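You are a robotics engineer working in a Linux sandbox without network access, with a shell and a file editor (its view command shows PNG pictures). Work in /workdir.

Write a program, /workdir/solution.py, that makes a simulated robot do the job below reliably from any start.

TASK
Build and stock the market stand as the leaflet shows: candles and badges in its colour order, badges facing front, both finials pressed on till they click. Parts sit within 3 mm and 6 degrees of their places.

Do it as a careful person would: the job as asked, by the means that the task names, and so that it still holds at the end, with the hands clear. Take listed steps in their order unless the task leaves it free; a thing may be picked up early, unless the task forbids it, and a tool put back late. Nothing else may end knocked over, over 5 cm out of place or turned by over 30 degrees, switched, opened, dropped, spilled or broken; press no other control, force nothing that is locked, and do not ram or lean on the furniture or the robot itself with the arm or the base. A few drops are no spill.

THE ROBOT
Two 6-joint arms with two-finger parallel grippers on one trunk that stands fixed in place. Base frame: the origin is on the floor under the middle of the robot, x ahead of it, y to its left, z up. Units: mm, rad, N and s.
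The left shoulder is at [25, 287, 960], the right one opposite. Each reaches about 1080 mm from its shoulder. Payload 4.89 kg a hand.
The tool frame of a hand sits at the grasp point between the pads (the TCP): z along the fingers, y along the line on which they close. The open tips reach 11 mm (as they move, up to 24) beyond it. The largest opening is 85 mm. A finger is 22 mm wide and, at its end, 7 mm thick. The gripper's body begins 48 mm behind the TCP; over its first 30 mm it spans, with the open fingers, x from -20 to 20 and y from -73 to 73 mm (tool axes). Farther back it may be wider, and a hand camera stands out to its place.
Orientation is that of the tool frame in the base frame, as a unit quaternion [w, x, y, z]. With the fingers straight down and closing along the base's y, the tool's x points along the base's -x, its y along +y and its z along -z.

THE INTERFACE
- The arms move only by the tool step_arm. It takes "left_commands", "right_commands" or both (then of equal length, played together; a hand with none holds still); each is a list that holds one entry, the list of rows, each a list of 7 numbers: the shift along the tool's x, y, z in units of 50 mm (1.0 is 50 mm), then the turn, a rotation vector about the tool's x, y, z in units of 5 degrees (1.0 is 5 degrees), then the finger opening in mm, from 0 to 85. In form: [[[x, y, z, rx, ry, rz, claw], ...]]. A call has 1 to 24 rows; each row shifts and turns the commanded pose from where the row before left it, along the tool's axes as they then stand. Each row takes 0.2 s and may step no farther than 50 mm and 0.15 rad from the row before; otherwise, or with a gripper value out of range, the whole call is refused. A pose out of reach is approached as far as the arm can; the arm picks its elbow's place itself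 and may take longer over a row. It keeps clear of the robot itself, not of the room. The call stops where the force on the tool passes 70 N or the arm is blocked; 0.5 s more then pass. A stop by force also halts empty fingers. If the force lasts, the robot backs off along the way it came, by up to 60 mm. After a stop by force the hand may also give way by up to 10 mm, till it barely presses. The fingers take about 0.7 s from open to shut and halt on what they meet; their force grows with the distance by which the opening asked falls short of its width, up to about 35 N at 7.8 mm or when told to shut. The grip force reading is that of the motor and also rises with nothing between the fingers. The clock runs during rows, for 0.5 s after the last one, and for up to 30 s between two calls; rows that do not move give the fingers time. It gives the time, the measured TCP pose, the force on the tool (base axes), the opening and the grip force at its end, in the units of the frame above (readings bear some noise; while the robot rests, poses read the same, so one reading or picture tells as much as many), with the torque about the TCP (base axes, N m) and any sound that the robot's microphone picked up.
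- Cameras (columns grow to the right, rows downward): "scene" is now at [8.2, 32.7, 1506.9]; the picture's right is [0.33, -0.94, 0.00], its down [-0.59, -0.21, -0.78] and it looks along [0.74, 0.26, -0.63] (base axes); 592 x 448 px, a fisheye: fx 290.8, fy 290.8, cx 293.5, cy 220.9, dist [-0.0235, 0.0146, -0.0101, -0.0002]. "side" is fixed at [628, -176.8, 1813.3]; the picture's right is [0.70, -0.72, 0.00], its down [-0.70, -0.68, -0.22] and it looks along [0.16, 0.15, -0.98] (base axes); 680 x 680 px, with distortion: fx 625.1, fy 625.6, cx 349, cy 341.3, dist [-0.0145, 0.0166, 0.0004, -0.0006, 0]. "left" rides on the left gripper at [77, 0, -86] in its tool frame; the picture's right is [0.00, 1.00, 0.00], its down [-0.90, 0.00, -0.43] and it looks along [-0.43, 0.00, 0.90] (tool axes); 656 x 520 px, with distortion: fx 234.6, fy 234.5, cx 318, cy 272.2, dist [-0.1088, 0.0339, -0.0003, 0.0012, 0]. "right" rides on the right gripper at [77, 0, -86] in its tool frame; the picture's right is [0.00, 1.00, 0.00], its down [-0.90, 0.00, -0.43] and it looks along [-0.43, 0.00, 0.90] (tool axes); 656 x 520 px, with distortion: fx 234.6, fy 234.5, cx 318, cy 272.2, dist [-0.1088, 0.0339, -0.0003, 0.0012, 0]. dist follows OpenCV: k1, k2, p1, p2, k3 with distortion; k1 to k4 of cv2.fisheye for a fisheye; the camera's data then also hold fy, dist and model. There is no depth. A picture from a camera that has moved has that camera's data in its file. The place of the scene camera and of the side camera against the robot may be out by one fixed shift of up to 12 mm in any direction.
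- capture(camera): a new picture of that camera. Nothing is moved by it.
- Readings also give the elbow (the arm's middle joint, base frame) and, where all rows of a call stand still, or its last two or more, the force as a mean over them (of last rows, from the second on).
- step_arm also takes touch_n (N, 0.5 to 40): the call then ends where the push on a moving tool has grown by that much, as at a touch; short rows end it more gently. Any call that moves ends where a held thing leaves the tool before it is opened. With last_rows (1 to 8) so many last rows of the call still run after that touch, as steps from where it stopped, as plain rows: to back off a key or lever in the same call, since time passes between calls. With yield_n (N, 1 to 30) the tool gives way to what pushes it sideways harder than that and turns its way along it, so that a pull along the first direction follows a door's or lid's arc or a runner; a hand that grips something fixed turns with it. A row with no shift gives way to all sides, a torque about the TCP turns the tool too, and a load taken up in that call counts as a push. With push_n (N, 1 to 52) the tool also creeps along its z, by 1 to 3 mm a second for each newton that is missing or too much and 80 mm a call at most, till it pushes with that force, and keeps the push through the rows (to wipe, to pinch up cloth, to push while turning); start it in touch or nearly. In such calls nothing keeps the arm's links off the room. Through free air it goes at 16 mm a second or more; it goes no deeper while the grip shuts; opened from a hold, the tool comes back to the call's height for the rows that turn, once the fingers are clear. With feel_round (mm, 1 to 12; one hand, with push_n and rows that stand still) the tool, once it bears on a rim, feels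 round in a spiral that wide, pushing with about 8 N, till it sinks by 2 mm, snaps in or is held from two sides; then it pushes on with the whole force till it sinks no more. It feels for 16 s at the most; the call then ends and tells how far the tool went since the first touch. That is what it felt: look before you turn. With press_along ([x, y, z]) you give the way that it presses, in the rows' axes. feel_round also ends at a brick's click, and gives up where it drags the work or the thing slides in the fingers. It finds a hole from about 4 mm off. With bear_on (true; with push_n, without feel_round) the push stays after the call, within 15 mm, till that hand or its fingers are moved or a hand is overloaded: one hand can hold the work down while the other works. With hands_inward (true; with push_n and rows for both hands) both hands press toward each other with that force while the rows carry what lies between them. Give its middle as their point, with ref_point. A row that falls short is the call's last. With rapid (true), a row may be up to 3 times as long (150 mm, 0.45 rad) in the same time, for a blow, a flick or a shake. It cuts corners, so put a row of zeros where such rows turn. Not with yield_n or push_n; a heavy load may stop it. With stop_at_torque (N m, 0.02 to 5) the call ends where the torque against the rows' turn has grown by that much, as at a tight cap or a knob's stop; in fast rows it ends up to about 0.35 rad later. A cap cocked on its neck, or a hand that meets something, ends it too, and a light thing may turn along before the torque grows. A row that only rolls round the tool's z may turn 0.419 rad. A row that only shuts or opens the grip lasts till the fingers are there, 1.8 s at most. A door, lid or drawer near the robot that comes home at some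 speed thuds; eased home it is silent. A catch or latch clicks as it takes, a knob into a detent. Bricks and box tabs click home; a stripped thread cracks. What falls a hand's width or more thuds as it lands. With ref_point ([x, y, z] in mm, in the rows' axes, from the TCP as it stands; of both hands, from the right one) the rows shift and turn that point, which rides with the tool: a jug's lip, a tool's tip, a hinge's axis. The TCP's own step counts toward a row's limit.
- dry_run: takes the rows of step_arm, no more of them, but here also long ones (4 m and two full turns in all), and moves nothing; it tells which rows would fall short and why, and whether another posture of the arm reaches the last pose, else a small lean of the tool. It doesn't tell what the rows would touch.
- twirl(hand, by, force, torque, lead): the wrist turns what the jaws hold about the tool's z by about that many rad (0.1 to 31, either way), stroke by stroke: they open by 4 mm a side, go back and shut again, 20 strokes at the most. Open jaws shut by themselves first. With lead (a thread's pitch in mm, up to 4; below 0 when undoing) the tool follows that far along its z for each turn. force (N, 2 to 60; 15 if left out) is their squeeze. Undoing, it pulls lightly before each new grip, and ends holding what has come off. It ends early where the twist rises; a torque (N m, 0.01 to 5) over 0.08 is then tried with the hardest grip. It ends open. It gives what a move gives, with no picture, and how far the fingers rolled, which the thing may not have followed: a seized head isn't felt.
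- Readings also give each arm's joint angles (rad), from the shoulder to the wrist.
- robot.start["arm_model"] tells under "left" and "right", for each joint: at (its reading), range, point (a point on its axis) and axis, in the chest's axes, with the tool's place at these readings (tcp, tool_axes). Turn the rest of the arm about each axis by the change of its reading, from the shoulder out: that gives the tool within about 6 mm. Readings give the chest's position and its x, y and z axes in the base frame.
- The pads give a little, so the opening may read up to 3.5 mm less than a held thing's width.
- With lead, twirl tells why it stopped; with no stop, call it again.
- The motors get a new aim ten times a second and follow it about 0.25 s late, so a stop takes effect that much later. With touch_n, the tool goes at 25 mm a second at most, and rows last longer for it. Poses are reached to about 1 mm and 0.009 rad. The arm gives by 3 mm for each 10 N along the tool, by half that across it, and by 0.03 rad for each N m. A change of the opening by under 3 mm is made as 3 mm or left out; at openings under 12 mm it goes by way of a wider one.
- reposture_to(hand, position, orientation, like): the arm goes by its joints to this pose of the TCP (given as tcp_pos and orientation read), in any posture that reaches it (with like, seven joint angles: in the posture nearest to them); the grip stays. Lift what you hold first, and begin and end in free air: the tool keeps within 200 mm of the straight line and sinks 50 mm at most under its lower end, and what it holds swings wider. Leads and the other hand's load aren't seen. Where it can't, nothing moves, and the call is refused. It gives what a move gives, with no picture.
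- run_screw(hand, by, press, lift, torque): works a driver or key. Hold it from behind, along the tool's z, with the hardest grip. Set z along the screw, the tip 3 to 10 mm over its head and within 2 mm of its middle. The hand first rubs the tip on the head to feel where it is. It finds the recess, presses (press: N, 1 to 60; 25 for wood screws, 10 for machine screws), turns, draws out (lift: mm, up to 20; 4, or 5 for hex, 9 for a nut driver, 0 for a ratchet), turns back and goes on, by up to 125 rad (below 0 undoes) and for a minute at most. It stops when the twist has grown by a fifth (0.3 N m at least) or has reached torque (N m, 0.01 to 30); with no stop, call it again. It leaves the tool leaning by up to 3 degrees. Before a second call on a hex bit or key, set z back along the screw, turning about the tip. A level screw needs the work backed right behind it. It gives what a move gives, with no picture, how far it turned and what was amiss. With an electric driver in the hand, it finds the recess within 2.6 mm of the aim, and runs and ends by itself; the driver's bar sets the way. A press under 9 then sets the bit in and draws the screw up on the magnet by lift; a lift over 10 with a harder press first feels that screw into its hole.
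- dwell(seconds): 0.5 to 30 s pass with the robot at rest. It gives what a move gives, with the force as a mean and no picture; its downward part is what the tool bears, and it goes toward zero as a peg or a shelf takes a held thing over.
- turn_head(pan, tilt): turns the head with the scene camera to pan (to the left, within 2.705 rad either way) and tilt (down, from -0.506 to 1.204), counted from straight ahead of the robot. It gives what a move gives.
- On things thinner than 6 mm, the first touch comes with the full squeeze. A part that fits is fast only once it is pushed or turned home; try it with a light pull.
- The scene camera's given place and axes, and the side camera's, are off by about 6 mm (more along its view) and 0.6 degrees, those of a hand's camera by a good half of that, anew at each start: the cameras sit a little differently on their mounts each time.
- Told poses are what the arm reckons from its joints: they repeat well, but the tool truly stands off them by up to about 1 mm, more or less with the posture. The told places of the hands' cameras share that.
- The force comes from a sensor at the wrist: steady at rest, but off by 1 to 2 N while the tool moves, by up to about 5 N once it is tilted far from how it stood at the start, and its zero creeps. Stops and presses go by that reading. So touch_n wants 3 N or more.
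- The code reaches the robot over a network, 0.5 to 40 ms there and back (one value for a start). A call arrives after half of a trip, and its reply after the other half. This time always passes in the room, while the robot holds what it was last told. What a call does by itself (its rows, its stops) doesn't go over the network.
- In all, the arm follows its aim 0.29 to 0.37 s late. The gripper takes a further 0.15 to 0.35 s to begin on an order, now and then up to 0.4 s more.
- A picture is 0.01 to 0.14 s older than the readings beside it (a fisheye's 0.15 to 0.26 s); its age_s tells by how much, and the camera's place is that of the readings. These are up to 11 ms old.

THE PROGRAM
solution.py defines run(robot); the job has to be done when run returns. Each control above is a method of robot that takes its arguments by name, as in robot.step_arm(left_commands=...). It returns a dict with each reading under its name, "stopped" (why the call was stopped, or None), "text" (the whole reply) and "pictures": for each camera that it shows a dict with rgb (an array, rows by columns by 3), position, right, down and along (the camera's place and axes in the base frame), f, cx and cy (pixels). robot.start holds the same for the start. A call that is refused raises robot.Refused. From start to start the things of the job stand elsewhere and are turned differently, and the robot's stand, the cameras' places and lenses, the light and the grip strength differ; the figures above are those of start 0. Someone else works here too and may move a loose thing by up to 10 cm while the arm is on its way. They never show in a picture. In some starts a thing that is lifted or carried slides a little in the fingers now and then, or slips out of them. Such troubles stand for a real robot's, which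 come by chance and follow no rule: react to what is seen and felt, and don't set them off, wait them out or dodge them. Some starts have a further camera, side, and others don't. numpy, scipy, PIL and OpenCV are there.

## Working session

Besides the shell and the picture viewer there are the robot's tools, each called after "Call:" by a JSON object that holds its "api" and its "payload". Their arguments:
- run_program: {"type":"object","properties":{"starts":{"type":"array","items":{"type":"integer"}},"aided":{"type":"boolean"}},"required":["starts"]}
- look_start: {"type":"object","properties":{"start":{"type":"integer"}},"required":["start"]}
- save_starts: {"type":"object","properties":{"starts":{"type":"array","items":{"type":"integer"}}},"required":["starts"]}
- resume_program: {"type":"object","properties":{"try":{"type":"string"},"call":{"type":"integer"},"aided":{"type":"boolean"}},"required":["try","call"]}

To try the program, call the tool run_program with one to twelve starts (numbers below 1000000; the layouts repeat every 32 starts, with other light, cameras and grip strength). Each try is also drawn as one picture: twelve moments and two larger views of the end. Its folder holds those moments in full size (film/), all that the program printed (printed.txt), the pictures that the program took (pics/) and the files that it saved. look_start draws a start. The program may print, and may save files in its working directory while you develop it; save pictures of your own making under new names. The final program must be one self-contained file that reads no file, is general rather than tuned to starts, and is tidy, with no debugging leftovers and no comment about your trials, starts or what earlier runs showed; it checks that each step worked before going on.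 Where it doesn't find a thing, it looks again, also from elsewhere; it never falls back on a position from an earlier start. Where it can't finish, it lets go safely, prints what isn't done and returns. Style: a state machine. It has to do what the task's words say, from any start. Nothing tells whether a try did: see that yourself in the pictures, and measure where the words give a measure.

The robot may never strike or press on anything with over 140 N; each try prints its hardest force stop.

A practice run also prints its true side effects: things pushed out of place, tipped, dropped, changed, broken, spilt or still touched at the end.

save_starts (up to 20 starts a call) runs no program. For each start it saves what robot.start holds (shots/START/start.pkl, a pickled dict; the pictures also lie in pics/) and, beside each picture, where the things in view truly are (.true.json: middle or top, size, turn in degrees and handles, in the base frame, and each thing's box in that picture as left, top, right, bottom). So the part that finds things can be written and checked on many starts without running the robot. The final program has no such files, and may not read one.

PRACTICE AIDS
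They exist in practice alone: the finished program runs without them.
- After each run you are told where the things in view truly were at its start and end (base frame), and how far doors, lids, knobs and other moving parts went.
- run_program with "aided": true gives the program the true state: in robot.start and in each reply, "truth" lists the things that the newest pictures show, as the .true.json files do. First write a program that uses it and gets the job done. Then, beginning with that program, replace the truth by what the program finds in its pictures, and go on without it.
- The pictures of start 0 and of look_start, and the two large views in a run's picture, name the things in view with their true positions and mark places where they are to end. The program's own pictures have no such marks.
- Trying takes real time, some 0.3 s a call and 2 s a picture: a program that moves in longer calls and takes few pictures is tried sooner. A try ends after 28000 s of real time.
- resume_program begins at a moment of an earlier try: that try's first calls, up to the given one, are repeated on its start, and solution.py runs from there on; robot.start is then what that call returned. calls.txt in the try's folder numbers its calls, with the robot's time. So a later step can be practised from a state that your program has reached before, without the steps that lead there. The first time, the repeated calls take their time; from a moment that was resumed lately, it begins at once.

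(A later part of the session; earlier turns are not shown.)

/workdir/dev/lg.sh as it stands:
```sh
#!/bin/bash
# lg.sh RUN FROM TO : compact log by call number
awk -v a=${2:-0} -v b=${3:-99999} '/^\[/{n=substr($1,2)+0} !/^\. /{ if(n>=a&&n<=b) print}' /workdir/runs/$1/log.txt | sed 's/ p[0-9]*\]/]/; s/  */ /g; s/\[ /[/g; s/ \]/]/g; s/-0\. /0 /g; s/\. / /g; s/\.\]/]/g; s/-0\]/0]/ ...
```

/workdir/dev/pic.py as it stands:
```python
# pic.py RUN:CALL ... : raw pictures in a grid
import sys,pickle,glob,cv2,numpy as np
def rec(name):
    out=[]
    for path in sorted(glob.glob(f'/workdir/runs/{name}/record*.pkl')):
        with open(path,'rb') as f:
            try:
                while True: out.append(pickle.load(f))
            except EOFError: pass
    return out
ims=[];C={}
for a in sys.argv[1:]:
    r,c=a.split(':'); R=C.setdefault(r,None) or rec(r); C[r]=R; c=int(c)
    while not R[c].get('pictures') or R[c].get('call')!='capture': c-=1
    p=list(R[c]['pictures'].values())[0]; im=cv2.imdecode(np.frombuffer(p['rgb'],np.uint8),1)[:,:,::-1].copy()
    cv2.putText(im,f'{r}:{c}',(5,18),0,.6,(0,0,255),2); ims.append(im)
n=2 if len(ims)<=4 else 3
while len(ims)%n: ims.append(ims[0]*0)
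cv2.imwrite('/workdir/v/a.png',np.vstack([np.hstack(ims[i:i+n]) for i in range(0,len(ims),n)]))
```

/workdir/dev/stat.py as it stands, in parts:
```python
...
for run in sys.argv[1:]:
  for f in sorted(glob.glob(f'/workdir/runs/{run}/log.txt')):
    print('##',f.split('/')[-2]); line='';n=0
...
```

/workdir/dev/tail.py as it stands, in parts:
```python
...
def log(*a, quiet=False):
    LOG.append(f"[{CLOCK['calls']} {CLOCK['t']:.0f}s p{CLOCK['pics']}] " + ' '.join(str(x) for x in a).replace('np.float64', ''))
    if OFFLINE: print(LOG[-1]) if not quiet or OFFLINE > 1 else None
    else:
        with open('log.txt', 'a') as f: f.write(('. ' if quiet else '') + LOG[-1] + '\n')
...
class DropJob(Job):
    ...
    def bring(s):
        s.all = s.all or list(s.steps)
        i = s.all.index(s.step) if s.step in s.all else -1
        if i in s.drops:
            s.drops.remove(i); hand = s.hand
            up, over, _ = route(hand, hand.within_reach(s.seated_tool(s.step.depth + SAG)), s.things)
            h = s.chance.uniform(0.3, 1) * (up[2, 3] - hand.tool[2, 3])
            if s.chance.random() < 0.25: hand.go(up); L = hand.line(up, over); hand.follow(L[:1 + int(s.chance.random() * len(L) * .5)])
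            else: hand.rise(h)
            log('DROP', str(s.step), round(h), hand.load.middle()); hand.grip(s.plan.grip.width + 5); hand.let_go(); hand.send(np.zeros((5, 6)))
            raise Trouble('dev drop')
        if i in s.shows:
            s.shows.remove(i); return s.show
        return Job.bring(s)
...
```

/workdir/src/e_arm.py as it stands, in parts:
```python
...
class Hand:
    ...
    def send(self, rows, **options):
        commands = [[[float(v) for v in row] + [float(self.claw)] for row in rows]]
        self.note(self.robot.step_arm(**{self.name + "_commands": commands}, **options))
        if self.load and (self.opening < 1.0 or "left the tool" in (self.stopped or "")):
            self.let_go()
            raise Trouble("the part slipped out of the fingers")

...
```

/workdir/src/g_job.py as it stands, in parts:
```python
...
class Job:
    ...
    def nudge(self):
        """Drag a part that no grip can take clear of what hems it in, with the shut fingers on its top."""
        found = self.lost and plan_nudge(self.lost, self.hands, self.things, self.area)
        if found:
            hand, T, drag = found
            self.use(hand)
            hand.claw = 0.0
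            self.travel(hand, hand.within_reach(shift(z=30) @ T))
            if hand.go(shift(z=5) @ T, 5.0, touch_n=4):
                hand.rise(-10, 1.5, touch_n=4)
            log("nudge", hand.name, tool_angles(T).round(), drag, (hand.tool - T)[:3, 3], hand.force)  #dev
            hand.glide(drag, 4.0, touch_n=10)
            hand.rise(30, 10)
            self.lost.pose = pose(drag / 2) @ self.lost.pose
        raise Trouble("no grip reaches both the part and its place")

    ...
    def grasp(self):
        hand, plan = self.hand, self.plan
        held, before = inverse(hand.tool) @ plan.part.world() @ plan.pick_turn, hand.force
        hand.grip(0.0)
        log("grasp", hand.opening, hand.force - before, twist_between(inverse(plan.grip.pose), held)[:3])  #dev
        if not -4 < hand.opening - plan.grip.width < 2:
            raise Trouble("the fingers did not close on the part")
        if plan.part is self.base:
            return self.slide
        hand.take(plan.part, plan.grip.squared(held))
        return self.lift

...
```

```bash
cd /workdir; cat > dev/dl.py <<'EOF'
# dl.py RUN [kinds]: what followed each drop, compactly
import sys,re
for run in sys.argv[2:]:
    print('===',run); on=False; out=[]; name=''
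    for l in open(f'/workdir/runs/{run}/log.txt'):
        m=re.match(r'(\. )?\[(\d+) \d+s p\d+\] (.*)',l)
        if not m: continue
        q,n,t=m.groups(); t=re.sub(r'\s+',' ',t).replace('[ ','[').replace(' ]',']'); t=re.sub(r'-?0\.(?!\d)','0',t); t=re.sub(r'\.(?!\d)','',t)
        if t.startswith('DROP '):
            if out: print('; '.join(out))
            name=' '.join(t.split()[1:3]); on=name.split()[1] in sys.argv[1]; out=[f'{n} {name}'] if on else []; continue
        if not on: continue
        if t.startswith('== '):
            if name not in t: on=False; continue
            out.append(f'{n}=='+t[4+len(name):])
        elif t.startswith('found'): out.append(t)
        elif t.startswith('search') and float(t.split(']')[1].split()[0])>.7: out.append('at'+t[6:t.index(']')+1])
        elif t.startswith('at grip'): out.append('ag'+t[7:t.index(']')+1])
        elif t.startswith('grasp'): out.append('g'+t[5:t.index(']')+1])
        elif t.startswith('nudge'): out.append(f'{n} '+t)
        elif 'passed its limit' in t: out.append(f'{n} FORCE')
        elif t.startswith('TROUBLE') and 'dev drop' not in t: out.append('T:'+{'the fingers did':'noclose','no grip reaches':'nogrip','the part slipped':'slip@'+t.split()[1]}.get(' '.join(t.split()[2:5]),' '.join(t.split()[2:])))
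        elif t.startswith(('SKIP','gauge','verify')): out.append(t.split()[0])
    if out: print('; '.join(out))
EOF
python dev/dl.py badge 015_start15{2,3,4} | cut -c1-1100
```

```text
=== 015_start152
214 blue badge; found [763.3 -192.1 758] [1 -0.1 0] [0 0 -1]; 239==right [90 106 0] 11.6 [820 72 741]; ag [0.7 0.2 2.3]; g 36.1 [-0.2 0.7 3.1]; at [819.6 100.1 743.3]; 268==left [90 42 0] 8.8 base; ag [-1.7 -0.4 3]; g 36.1 [0.1 -0.3 1.2]; gauge; verify
317 orange badge; found [752.4 -306.7 759.4] [1 -0.1 0] [0 0 -1]; 344==right [90 106 0] 9.9 [674 -404.2 741]; ag [0.7 -0.2 2.6]; g 36.1 [-0.7 0.1 3.7]; at [660.5 -380.4 743.8]; 373==right [90 42 0] 10.3 tray; ag [-2.2 -0.6 2.4]; g 36.1 [0.5 2 1.1]; gauge; gauge; gauge; gauge; T:the part does not go in; gauge; verify; 500==right [180 8 0] 0.2 base; ag [-0.3 -0.4 -0.3]; g 5.7 [0.2 0.6 0]; gauge; verify
548 purple badge; found [767.9 -133.1 758.3] [1 -0.1 0] [0 0 -1]; 572==right [90 82 0] 10.2 [674 -404.2 741]; ag [-0.2 0 2.7]; g 36.1 [-0.6 1.5 3.1]; at [659.6 -380.3 742.6]; 601==right [90 42 0] 11.0 tray; ag [-1.5 0.3 2.2]; g 36.1 [0.2 0.5 1.6]; gauge; gauge; gauge; gauge; T:the part does not go in; gauge; gauge; gauge; gauge; T:the part does not go in; gauge; verify; 828==right [180 8 0] 0.2 base; ag [-0.3 0.1 -0.1]; g 5.7 [1.2 0 -0.3]; gauge; verify
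869 green badge; found [758.2 -283.8 758.1] [0.5 -0.9 0] [0 0 -1]; 897 nudge right [0 5 0] [-21.2 21.2 0] [0.9 -0.2 0.5] [1.3 1.2 0.8]; T:nogrip; found [758.1 -283.6 758] [0.5 -0.9 0] [0 0 -1]; 923 nudge right [0 5 0] [-21.2 21.2 0] [0 0.4 0.8] [0.7 0.5 0.5]; T:nogrip; at [758 -283.6 757.1]; 942 nudge right [0 5 0] [-21.2 21.2 0] [-0.9 0.3 1.6] [0.7 0.9 0.6]; T:nogrip; found [757.8 -283.4 758] [0.5 -0.9 0] [0 0 -1]; 967 nudge right [0 5 0] [-21.2 21.2 0] [0 -0.1 0.8] [1 0.2 0.5]; T:nogrip; at [757.8 -283.3 756.8]; 986 nudge right [0 5 0] [-30 0 0] [0.4 -0.1 2] [1.7 1 0.2]; T:nogrip; at [757.7 -283.2 757.3]; 1005 nudge right [0 5 0] [-30 0 0] [-0.5 0 1.5] [1.3 1 0.9]; T:nogrip; at [757.9 -283.1 757.3]; 1024 nudge right [0 5 0] [-30 0 0] [0 -0.3 1.4] [-0.1 1.4 2.6]; T:nogrip; at [757.5 -283.2 757.5]; 1042 nudge right [0 5 0] [-21.2 21.2 0] [0.8 0 1.3] [2 0.6 0.8]; T:nogrip; found [757.2 -282.8 758.2] [0.5 -0.9 0] [0 0 -1]; 1068 nudge right [0 5 0] [-21.2 21.2 0] [-0.2 0.3 0.7] [0.3 0.9 0.9]; T:nogrip; SKIP
=== 015_start153
183 blue badge; found [742.3 -96.9 759.7] [0.9 -0.5 0] [0 0 -1]; T:nogrip; at [742.3 -96.6 760.2]; T:nogrip; at [742.4 -96.7 760.4]; T:nogrip; at [742.6 -96.7 760.4]; T:nogrip; at [742.4 -96.7 760.3]; T:nogrip; at [742.6 -96.8 760.4]; T:nogrip; at [742.6 -96.7 760.4]; T:nogrip; at [742.3 -96.8 760.2]; T:nogrip; at [742.3 -96.9 760.5]; T:nogrip; SKIP
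320 orange badge; found [730.9 -293.2 760.4] [1 0.1 0] [0 0 -1]; 346==right [90 98 0] 9.5 [675.8 -366 741]; ag [0.3 0 3.4]; g 36.0 [-0.8 0.6 3.3]; at [699.8 -379.8 744]; 376==right [90 42 0] 8.5 base; ag [-2.5 -0.1 2]; g 36.0 [-1 -0.1 3.5]; gauge; verify
432 purple badge; found [690.4 -90.9 760.3] [-1 0.2 -0.1] [0.1 0 -1]; 456==right [166 0 -90] 11.6 [675.8 -366 741]; ag [-1 -0.1 4.1]; g 56.1 [-0.1 0.5 3.9]; at [700.7 -380.9 744]; 486==right [90 42 0] 9.9 tray; ag [-2.4 -0.3 1.9]; g 36.0 [-0.7 0 2.7]; gauge; verify; 523==right [180 8 0] 0.2 base; ag [0.2 0 -0.5]; g 5.7 [-0.1 -0.3 -0.1]; gauge; verify
561 green badge; found [736.6 -233.5 760.4] [1 0 0] [0 0 -1]; 587==right [90 114 0] 8.9 [675.8 -366 741]; ag [1.7 0.5 2.5]; g 36.0 [-0.6 -0.2 4.2]; at [699.6 -379.8 744.8]; 616==right [90 42 0] 8.6 tray; ag [-2.3 0.1 1.6]; g 29.7 [1.2 -2.6 7.4]; T:noclose; at [702 -377.1 744.4]; 640==right [90 41 0] 9.0 tray; ag [-2.6 -0.3 2.2]; g 36.0 [0.1 -2.3 2.8]; T:slip@bring; found [803.8 -364.6 743.6] [0.9 0.4 0] [0 0 1]; 689 nudge right [-15 0 0] [-4.6 -11.1 0] [0.5 -0.1 -1.3] [0.7 0 1.3]; T:nogrip; at [803.3 -365.9 743.3]; 709 nudge right [-15 0 0] [8.5 -8.5 0] [0.4 0 -1.1] [1.2 -0.5 1.4]; T:nogrip; at [804.2 -366.7 742.9]; 728 nudge right [-15 0 0] [8.5 -8.5 0] [-0.2 -0.6 -5] [1.3 -0.2 -0.2]; T:nogrip; found [757.7 -393.4 743.1] [1 0.3 0] [0 0 1]; 754 nudge right [-15 0 0] [11.1 4.6 0] [-0.2 0.4 -0.6] [1.4 -0.1 0.5]; T:nogrip; at [759.8 -392.6 742.6]; 772 nudge right [-15 0 0] [11.1 4.6 0] [0.9 -0.7 0] [0.8 -0.1 0.6]; T:nogrip; at [761.4 -392.1 742.6]; 787==right [-90 50 0] 6.7 tray; ag [-0.2 -0.8 -0.5]; g 36.0 [0 0.2 0.3]; gauge; verify; 827==right [180 8 0] 2.6 base; ag [-0.2 -0.1 -0.2]; 
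=== 015_start154
177 blue badge; found [822.2 -230.8 759.4] [1 0 0] [0 0 -1]; 206==right [90 106 0] 9.8 [726 -395.8 741]; ag [0.9 0.1 2.9]; g 36.0 [-0.5 -0.9 4]; at [739.9 -419.7 743.1]; 235==right [90 42 0] 8.8 base; ag [-1.4 0.1 1.6]; g 36.0 [-0.2 0.1 3]; gauge; verify
283 orange badge; found [813.3 -100.5 798.6] [-1 -0.1 0] [0.1 -1 0.3]; T:nogrip; found [1020.1 -232.1 816] [0 0 -1] [0.5 0.9 0]; T:nogrip; found [818.9 -346.9 759.6] [-1 0 0] [0 0 -1]; 379==right [-90 -90 0] 9.5 [726 -395.8 741]; ag [-0.2 0.2 3.2]; g 30.4 [-2 2.2 7.3]; T:noclose; at [819 -348.8 759.7]; 405==right [-90 -90 0] 9.4 [726 -395.8 741]; ag [-0.1 0.1 3.2]; g 30.4 [-0.9 2 8.7]; T:noclose; at [818.7 -350.9 759.6]; 429==right [-90 -90 0] 9.4 [726 -395.8 741]; ag [0.1 0 2.9]; 439 FORCE; g 0.0 [2.7 0 2.5]; T:noclose; at [818.4 -351.9 759.6]; 453==right [-90 -90 0] 9.3 [726 -395.8 741]; ag [-0.3 0.2 2.9]; g 30.4 [-0.9 0.8 7.7]; T:noclose; at [817.9 -353.9 759.8]; 482==right [-90 -90 0] 9.3 [726 -395.8 741]; ag [0.2 0.7 3.1]; g 30.4 [0.4 1.7 7.8]; T:noclose; at [817.4 -356.2 759.8]; 507==right [-90 -90 0] 9.2 [726 -395.8 741]; ag [0.2 0.8 3.3]; g 30.4 [-2.3 2 9.4]; T:noclose; at [817.1 -357.7 759.7]; 538==right [-90 -90 0] 9.3 [726 -395.8 741]; ag [-0.2 0.5 3.4]; 548 FORCE; g 0.0 [-0.2 -0.1 3.6]; T:noclose; SKIP
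561 purple badge; found [823.8 -172.3 759.6] [1 0 0] [0 0 -1]; 589 nudge right [30 15 0] [-24 0 0] [0.6 -0.5 1.3] [0.3 0.2 1.8]; T:nogrip; at [823.7 -172.2 759.4]; 607 nudge right [30 15 0] [-24 0 0] [0.1 -0.6 1.4] [0.2 -0.1 1.4]; T:nogrip; at [823.9 -172.1 759.2]; 625 nudge right [30 15 0] [-22.2 9.2 0] [0.3 -0.2 1.8] [0.2 0 1.8]; T:nogrip; at [823.8 -172.2 759.5]; 644 nudge right [30 15 0] [-24 0 0] [0 0 1.2] [0.1 0.3 1.3]; T:nogrip; at [824 -172.2 759.3]; 668 nudge right [30 15 0] [-22.2 9.2 0] [0.1 0 1.6] [0.4 0.1 2.1]; T:nogrip; at [823.9 -172.1 759.3]; 686 nudge right [30 15 0] [-24 0 0] [-0.1 0.7 1.6] [0.4 0 1]; T:nogrip; at [824 -172.2 759.5]; 704 nudge right [30 15 0] [-22.2 9.2 0] [-0.3 0 1] [0.1 0.2 1.8]; T:nogrip; at [823.9 -172.1 759.3]; 727 nudge right [30 15 0] [-22.2 9.2 0] [-0.8 -0.9 1.1] [0.5 0 1.6]; T:nogrip; at [823.9 -172.1 759.5]; 745 nudge right [30 15 0] [-22.2 9.2 0] [0.3 -0.4 1.3] [0.3 0 1.4]; T:nogrip; SKIP
758 green badge; found [820.6 -287.9 759.4] [1 0 0] [0 0 -1]; 782==right [90 114 0] 9.4 [726 -395.8 741]; ag [0.8 0.4 2.7]; g 36.0 [-0.2 -0.1 1.8]; at [739.7 -420.5 743.5]; 810==right [90 42 0] 9.0 base; ag [-1.5 0.2 2]; g 36.0 [0.5 0 3.2]; T:slip@bring; found [746.8 -29.1 811.2] [0.3 1 0] [0 0 -1]; 856==right [0 0 90] 10.3 [726 -395.8 741]; ag [0 -0.1 3.7]; g 56.0 [-0.3 0 4.4]; at [739.3 -419.3 743.7]; 885==right [90 42 0] 8.7 base; ag [-1.3 -0.1 1]; g 35.6 [0.1 -0.1 2.5]; gauge; verify
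```

```bash
cd /workdir; python dev/dl.py badge 015_start15{5,6,7} | sed 's/; ag \[[^]]*\]//g; s/\(nudge [a-z]* \[[^]]*\] \[[^]]*\]\)[^;]*/\1/g' | cut -c1-750; python dev/dl.py post 015_start15{4,7} | cut -c1-900
```

```text
=== 015_start155
188 blue badge; found [744.2 -180.5 759.1] [1 0 0] [0 0 -1]; 213==right [90 106 0] 11.0 [672 -380 741]; g 36.0 [-0.5 0.3 2.6]; at [699.4 -379.6 743.3]; 242==right [90 42 0] 14.1 tray; g 36.0 [-0.9 -0.4 2.5]; gauge; gauge; verify; 299==right [180 8 0] 0.2 base; g 5.6 [0.1 0.5 -0.2]; gauge; verify
335 orange badge; found [744 -295.9 759.9] [1 0 0] [0 0 -1]; 365 nudge right [0 0 0] [-22.2 -9.2 0]; T:nogrip; at [742.7 -296.6 759.5]; 381==right [90 106 0] 9.2 [672 -380 741]; g 36.0 [-1.4 2.6 4]; at [700.8 -379.5 743.7]; 411==right [0 0 90] 9.2 [684.2 -34 741]; g 56.0 [-2.9 -0.3 6.3]; at [660.5 -19.4 743.8]; 440==right [90 34 0] 11.0 tray; g 36.0 [-1 0.2 2.8]; gauge; gauge; gauge; gauge; gauge; gauge; T:the part does not go in; gauge; verify; 595==right [180 8 0] 0.2 base; g 5.6 [-0.2 -0.1 0]; gauge; verify
635 purple badge; found [744.7 -113.5 759] [1 -0.1 0] [0 0 -1]; 660==left [90 90 0] 11.6 [874 115.8 741]; g 30.4 [0.1 1.6 8.1]; T:noclose; at [744.4 -115.6 758.9]; 691==left [90 90 0] 11.7 [874 115.8 741]; 704 FORCE; g 0.0 [0.1 -0.8 4.5]; T:noclose; at [743.2 -126.2 758.6]; 721==left [90 90 0] 12.6 [874 115.8 741]; 734 FORCE; g 4.0 [-0.2 2.4 7.5]; T:noclose; found [739.9 -145.8 759.3] [1 -0.2 0] [0 0 -1]; 759==left [90 90 0] 12.4 [874 115.8 741]; g 29.6 [-3.8 0.3 7.9]; T:noclose; at [738.9 -161.1 758.7]; 789==left [90 90 0] 13.2 [874 115.8 741]; g 30.4 [-0.6 0.3 6.5]; T:noclose; at [738.8 -163.8 758.6]; 818==left [90 90 0] 13.1 [874 115.8 741]; g 30.4 [-2.5 3 8.1]; T:noclose; at [739.1 -165.3 758.9]; 848==left [90 90 0] 13.7 [874 115.8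 741]
934 green badge; found [740.3 -55.3 742.3] [1 0.1 0] [0 0 1]; 962 nudge right [75 5 0] [-60 0 0]; T:nogrip; found [739.7 -54.7 742.4] [1 0.1 0] [0 0 1]; 988 nudge right [75 5 0] [-60 0 0]; T:nogrip; found [736 -53 741.8] [1 0.1 0] [0 0 1]; 1015 nudge right [75 5 0] [-48 0 0]; T:nogrip; found [733.4 -52.6 741.7] [1 0.1 0] [0 0 1]; 1041 nudge right [75 5 0] [-42 0 0]; T:nogrip; at [729.2 -51.9 742.2]; 1059 nudge right [75 5 0] [-36 0 0]; T:nogrip; at [726 -51 741.7]; 1079 nudge right [60 0 0] [-30 0 0]; T:nogrip; at [722.9 -50.5 741.5]; 1093==right [-90 130 0] 10.6 [672 -380 745]; g 36.0 [0.2 -0.3 0.2]; at [701 -380.6 742.5]; 1121==right [-90 58 0] 6.4 base; g 36.0 [0.1 0 0.2]; gauge; gauge; gauge; verify
=== 015_start156
198 blue badge; found [784.8 -186.9 758.9] [0.3 1 0] [0 0 -1]; 226==left [-24 0 90] 12.6 [700 392 741]; g 55.9 [-1.7 0.6 5.2]; T:slip@set_down; found [758.1 49.3 810.9] [0.1 1 0] [0 0 -1]; 265==left [0 0 90] 9.4 [700 392 741]; g 55.6 [-0.7 0.7 6]; at [699.4 420.1 742.9]; 294==left [90 42 0] 11.8 tray; g 30.0 [2.1 0.9 7.6]; T:noclose; at [695.8 420.3 742.5]; 317==left [90 42 0] 11.7 tray; g 36.0 [0.3 -0.2 2.1]; T:slip@show; found [704 451.4 742.9] [0.8 0.6 0] [0 0 1]; 351==left [-90 50 0] 5.1 base; g 36.0 [-0.1 0 0.5]; gauge; gauge; gauge; gauge; gauge; verify
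469 orange badge; found [786.7 -343.5 759.7] [1 0 0] [0 0 -1]; 493==right [90 82 0] 10.1 [860 8 741]; g 36.0 [2.4 -0.2 1.9]; at [860.8 -20.4 743.9]; 520==right [90 50 0] 10.7 tray; g 36.0 [-0.2 1.6 2]; gauge; verify; 566==right [180 8 0] 0.4 base; g 5.5 [-0.2 0 0.2]; gauge; verify
604 purple badge; found [786.5 -167.6 759.4] [1 0 0] [0 0 -1]; 629==right [90 82 0] 11.3 [860 -48 741]; g 36.0 [0.8 0.2 3.8]; at [860.1 -21 742.9]; 658==left [90 42 0] 10.6 tray; g 36.0 [0.6 -0.6 1.8]; gauge; gauge; verify; 720==right [180 8 0] 0.4 base; g 5.5 [-0.2 0.3 0.1]; gauge; verify
761 green badge; found [786.5 -284.4 759.3] [1 0 0] [0 0 -1]; 784==right [90 106 0] 9.9 [860 -48 741]; g 35.5 [0 0.4 3.3]; at [860.2 -20.8 743.2]; 812==left [90 41 0] 9.5 tray; g 36.0 [0.6 0.3 2.2]; T:slip@show; found [843.6 41.2 743] [0.4 0.9 0] [0 0 1]; 853==left [-90 83 0] 6.8 [860 128 745]; g 36.0 [0.2 0 0.3]; T:slip@set_down; at [848.8 72.8 742.6]; 880==left [-90 91 0] 5.8 [860 128 745]; g 36.0 [0.4 -0.8 0.3]; at [860.2 100.9 742.6]; 903==right [-90 42 0] 6.8 tray; g 36.0 [-0.1 0.1 0.6]; gauge; verify; T:nogrip; T:nogrip; T:nogrip; T:nogrip; T:nogrip; SKIP
=== 015_start157
182 blue badge; found [790.2 -279 759.3] [1 0 0] [0 0 -1]; 206==right [90 90 0] 10.0 [686 -435.8 741]; g 30.7 [-1.8 3.4 7.1]; T:noclose; at [789.9 -281 759.2]; 231==right [90 90 0] 10.0 [686 -435.8 741]; g 30.3 [-2 2.5 8.3]; T:noclose; at [789.4 -282 758.9]; 256==right [90 90 0] 10.1 [686 -435.8 741]; g 30.3 [-1.9 1.8 8.6]; T:noclose; at [789.2 -284.8 758.7]; 281==right [90 90 0] 10.0 [686 -435.8 741]; g 30.3 [-3 1.2 8.7]; T:noclose; at [788.7 -287.2 759]; 307==right [90 90 0] 9.9 [686 -435.8 741]; g 30.3 [-1.1 -0.7 6.9]; T:noclose; at [788.4 -289.5 758.9]; 331==right [90 90 0] 9.9 [686 -435.8 741]; g 30.3 [-1.5 3.1 7.8]; T:noclose; at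 [788.8 -292.4 759]; 356==right [90 90 0] 9.9 [686 -435.8 741]; 366 FORCE; g 0.0 [1.3 1.8 3.7]; T:noclose; 
430 orange badge; found [788.2 -355.3 760.7] [1 -0.1 -0.2] [0.2 0 1]; 457 nudge right [0 0 0] [0 12 0]; T:nogrip; at [788.5 -355.2 761.1]; 477 nudge right [0 0 0] [0 12 0]; T:nogrip; at [788.9 -355.2 760.7]; 497 nudge right [0 5 0] [0 12 0]; T:nogrip; at [789.1 -355.4 761]; 515 nudge right [0 5 0] [0 12 0]; T:nogrip; at [788.9 -355.3 760.9]; 533 nudge right [0 5 0] [0 12 0]; T:nogrip; at [789 -355.3 761]; 551 nudge right [0 5 0] [0 12 0]; T:nogrip; at [789 -355.4 761]; 571 nudge right [0 5 0] [0 12 0]; T:nogrip; at [789.1 -355.4 760.5]; 590 nudge right [0 5 0] [0 12 0]; T:nogrip; at [789.2 -355.6 760.3]; 608 nudge right [0 5 0] [0 12 0]; T:nogrip; SKIP
622 purple badge; found [773.2 -168.9 778.6] [0.2 0.5 0.8] [1 -0.1 -0.1]; 645==right [180 49 0] 1.4 base; g 5.5 [0.4 0.4 -0.3]; at [705.9 -441.3 734.4]; found [708.1 -436.5 742.3] [0.9 -0.5 0] [0 0 1]; 691 nudge right [0 0 0] [-6.9 -16.6 0]; T:nogrip; at [707.9 -439.9 742.1]; 709 nudge right [0 0 0] [-12.7 -12.7 0]; T:nogrip; at [706.5 -441.5 742.3]; 728 nudge right [-15 0 0] [-4.6 -11.1 0]; T:nogrip; at [705.8 -443.5 742.5]; 748 nudge right [-15 0 0] [-8.5 -8.5 0]; T:nogrip; at [705.2 -444.3 742.5]; 768 nudge right [-15 0 0] [-8.5 -8.5 0]; T:nogrip; at [704.5 -445 742.6]; 788 nudge right [-15 0 0] [-11.1 -4.6 0]; T:nogrip; at [704 -445.1 742.5]; 808 nudge right [-15 0 0] [-11.1 -4.6 0]; T:nogrip; at [703.8 -445.3 742.4]; 827 nudge right [-
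840 green badge; found [780.6 -335.6 764.4] [1 0 0] [0 -0.3 -1]; 867 nudge right [0 0 0] [-60 0 0]; T:nogrip; found [714.7 -334.1 753.3] [0.9 -0.1 0.4] [0.4 0 -0.9]; 889==right [90 44 0] 3.3 base; g 35.9 [-1.8 -1.6 2.6]; gauge; verify
=== 015_start154
1132 amber post; found [974.9 -294.2 748.1] [-1 0 0.2] [0 -1 0]; 1156==right [0 32 0] 1.1 base; ag [0.5 0.2 0.2]; g 14.0 [0.3 -0.4 0]; gauge; verify; T:nogrip; at [974.9 -295 747.3]; found [958.6 -294.3 750.7] [1 0 0.1] [0 1 0]; 1209 nudge right [0 5 0] [-4.6 -11.1 0] [0 0.3 0] [0.3 0.2 1.7]; T:nogrip; found [966.5 -294.6 751.6] [1 0 0.1] [0 1 0]; 1234 nudge right [0 5 0] [-4.6 -11.1 0] [0 0 -1.2] [0.3 0.1 1.6]; T:nogrip; at [967.2 -296.5 750.4]; found [984 -348.1 755.2] [-1 0 0] [0 -1 0]; 1260 nudge right [0 10 0] [0 -60 0] [-0.6 0.1 -3.5] [0.3 -0.4 3.4]; T:nogrip; found [957.8 -377.9 751.5] [1 -0.1 0.1] [0.1 1 0]; 1286 nudge right [0 5 0] [0 -60 0] [0.6 0.3 -1.2] [0.7 0.1 1.4]; T:nogrip; found [960 -323.4 752.3] [1 -0.1 0.2] [0.1 1 0]; 1312 nudge right [0 5 0] [0 -12 0] [-0.4 -0.1 -1.6] [0.4 0.1 1.5]; T:nogrip; at [962.9 -324.6 751.9]; found [962.8 -324.5 750.4] [1 -0.1 0.2] [0.1 1 0];
=== 015_start157
1127 amber post; found [1000.4 -289.1 806.5] [0 0 1] [0 -1 0]; 1160==right [0 24 0] 0.4 base; ag [0.2 0 0.1]; g 14.1 [0.4 0.2 -0.1]; T:slip@bring; found [877.5 -9.1 753.6] [-0.5 0.9 0.1] [-0.9 -0.5 0]; 1196==right [0 24 0] 0.6 base; ag [0.1 0 -0.4]; g 14.1 [0.2 -0.3 -0.1]; gauge; verify; 1226==right [180 -123 0] 3.1 [795 -468.2 747]; ag [-0.3 0.2 0.3]; g 13.7 [0 0.2 0.7]; at [739.5 -499.7 745.1]; 1253==right [180 -50 0] 3.7 base; T:the post is not where it was; at [739.7 -499.7 745.3]; 1278 nudge right [-15 0 0] [11.1 4.6 0] [0.2 -0.6 1.1] [-0.1 -0.3 0.9]; T:nogrip; at [741.3 -499 743.2]; 1296 nudge right [-15 0 0] [12 0 0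] [0.1 -0.7 3.1] [0.2 -0.9 0.8]; T:nogrip; at [740.4 -499.4 745.3]; 1311==right [180 -50 0] 3.5 base; T:the post is not where it was; at [740.2 -499.6 745.2]; 1331==right [180 -50 0] 3.4 base; T:the post is not where it was; at [740.3 -499.3 745.2]; 1351==right [180 -51
```

```bash
cd /workdir; grep -E "^(\. )?\[(115[0-6]|119[0-9]|120[0-6]) " runs/015_start154/log.txt | grep -E "seek|search|found" | sed 's/  */ /g' | cut -c1-140 | tail -16; bash dev/lg.sh 015_start156 900 960 | grep -v sight | cut -c1-140; python dev/pic.py 015_start154:1152 015_start154:1154 015_start154:1156 015_start157:1252 015_start157:1259 015_start157:456
```

```text
. [1198 1873s p307] seek [ 974.9 -350.4 752.2] [-1. 0. 0.2] [-0.1 0.2 -1. ] (69, 177) 8 0.83 2.4
. [1198 1873s p307] seek [ 950. -344.5 759. ] [-1. 0.1 -0. ] [ 0.1 1. -0.1] (99, 408) -73 0.46 2.8
. [1198 1873s p307] seek [ 955.9 -347.3 757.7] [ 1. -0. 0.1] [-0. -1. 0.1] (149, 408) -3 0.63 11.5
. [1198 1873s p307] seek [ 984.3 -347.7 752.3] [ 1. -0. -0.] [-0. 0.3 -1. ] (93, 161) 50 0.68 10.7
. [1198 1873s p307] seek [ 984. -349.5 750.9] [-1. 0. 0.1] [ 0.1 -0.3 1. ] (91, 143) 53 0.96 2.4
. [1198 1873s p307] seek [ 974.9 -293.7 749.5] [-1. -0. 0.2] [ 0. -1. -0.] (79, 156) 30 0.84 0.2
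. [1198 1873s p307] seek [ 972.3 -293.2 767.3] [-0.9 -0. 0.4] [ 0. -1. -0.] (101, 316) -23 0.61 0.6
. [1205 1886s p310] seek [ 974.1 -293.5 755.6] [ 1. -0. 0.] [-0. 0. 1.] (205, 789) -116 0.8 11.7
. [1205 1886s p310] seek [ 975.8 -295.7 755.6] [-1. 0. 0.] [-0. -0. -1.] (231, 715) -44 0.74 2.3
. [1205 1886s p310] seek [ 958.9 -292.6 754.6] [-1. 0. -0.] [ 0. -0.1 -1. ] (223, 660) -38 0.75 2.7
. [1205 1886s p310] seek [ 958.5 -294.2 749.5] [ 1. -0. 0.2] [-0.2 -0.1 1. ] (176, 318) 81 1.0 11.9
. [1205 1886s p310] seek [ 964.3 -296.3 754.9] [-1. 0.1 0.1] [-0.1 -0.1 -1. ] (157, 534) -59 0.68 2.3
. [1205 1886s p310] seek [ 958.6 -294.3 750.7] [ 1. -0. 0.1] [-0.1 0.1 1. ] (200, 347) 96 1.0 12.0
. [1205 1886s p310] seek [ 983.6 -350.8 749. ] [-1. 0. 0.2] [-0. -1. 0.] (155, 273) 80 0.86 0.3
. [1205 1886s p310] seek [ 984.4 -347.9 757.1] [-1. -0. 0.] [ 0. -1. -0.] (250, 783) -55 0.59 0.3
[1205 1886s p310] found [ 958.6 -294.3 750.7] [ 1. -0. 0.1] [0. 1. 0.]
[903 1390s] search [860.2 100.9 742.6] 1.0 (250, 250)
[903 1390s] == green badge right [-90 42 0] 6.8 tray
[915 1410s] grasp 36.0 [-0.1 0.1 0.6] [-0.1 -0.3 0]
[925 1425s] show [-0.1 -1 0.2 -0.6 -0.1 0.2] [(36, 36), (42, 42)] [0 -0.2 -0.1]
[932 1436s] sink 8 [0.3 3.5 12.5] TOUCH [0 0.1 0]
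[933 1436s] gauge [0 -0.3 -0.3 0.2 -0.1 0] off [0.4 3.7 12.1 -0.5 -0.1 -0.2] (36, 37)
[936 1440s] sink 9 [0.1 0 12.1] [-0.5 0.3 7.7]
[939 1442s] sink 9 [-1 0.3 12.3] [-0.9 0.4 8]
[942 1445s] sink 9 [1 0.1 12.3] TOUCH [0.3 0.2 0.3]
[945 1450s] sink 9 [-0.1 -0.7 -0.1] TOUCH [0.2 0 -0.4]
[949 1454s] verify [0 0 -0.3 1.8 -0.5 -0.4] (56, 60) 0.94
[949 1454s] TROUBLE nudge no grip reaches both the part and its place
[952 1458s] again base [718.6 32 740] 87.1 [-0.4 -0.1 0 0 0 0.2] 1 1.0
[952 1458s] TROUBLE nudge no grip reaches both the part and its place
[954 1459s] again base [718.6 31.9 740] 86.9 [-0.1 0 0 0 0 -0.2] 1 1.0
[954 1459s] TROUBLE nudge no grip reaches both the part and its place
[956 1460s] again base [718.8 31.8 740] 86.9 [-0.1 -0.2 0 0 0 0] 1 1.0
[956 1460s] TROUBLE nudge no grip reaches both the part and its place
[958 1462s] again base [718.5 31.9 740] 87.0 [0.1 0.3 0 0 0 0] 1 1.0
[958 1462s] TROUBLE nudge no grip reaches both the part and its place
[958 1462s] SKIP green badge
[958 1462s] == yellow candle right [0 8 0] 0.0 base
```

View /workdir/v/a.png

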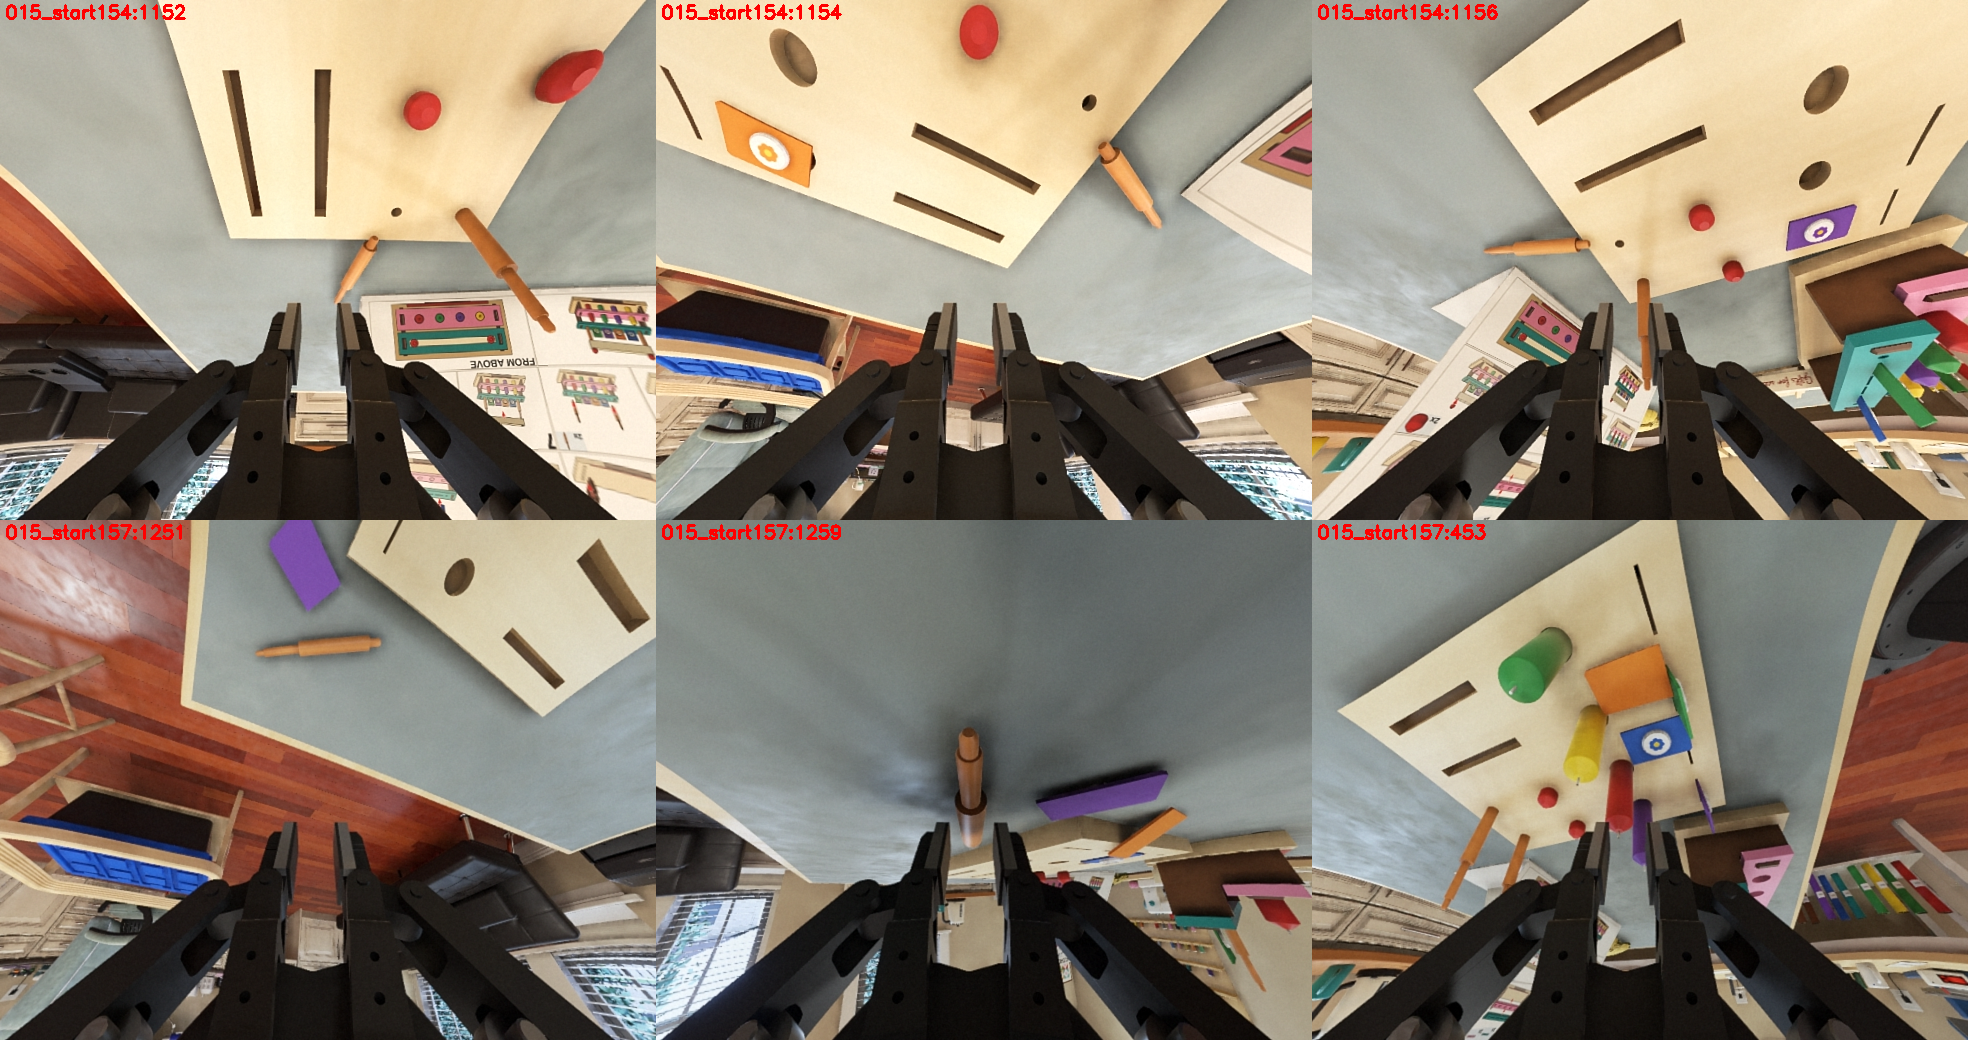

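```bash
cd /workdir; ls; cat build.sh; wc -l src/*.py; ls dev; ls tries 2>/dev/null | tail -5
```

```text
__pycache__
build.sh
dev
drop.sh
log.txt
pics
runs
sheet.py
shots
solution.py
src
start0
tab.py
v
#!/bin/bash
# build.sh [final | RUN CALL]
cd /workdir
if [ "$1" = final ]; then cat src/*.py | grep -v '#dev$' > solution.py
else cat src/*.py dev/tail.py > solution.py
  [ -n "$1" ] && sed -i "s/^RESUME = None/RESUME = ('$1', $2)/" solution.py
fi
python -m py_compile solution.py
    85 src/a_geom.py
   307 src/b_shapes.py
   340 src/c_fit.py
   287 src/d_find.py
   175 src/e_arm.py
   356 src/f_plan.py
   720 src/g_job.py
  2270 total
a_geom.py
b_shapes.py
c_fit.py
calls.py
cases.py
col.py
dl.py
dl.sh
ed.py
leaf0.py
lg.sh
lib.py
m2.py
meas.py
mont.py
ov.py
pic.py
rect.py
replay.py
sheet2.py
stat.py
t_all.py
t_cover.py
t_find.py
t_free.py
t_lay.py
t_leaf.py
t_mask.py
t_plan.py
t_prof.py
t_read.py
t_sign.py
t_slide.py
t_tray.py
tail.py
x1.py
x2.py
x3.py
x4.py
xlib.py
```

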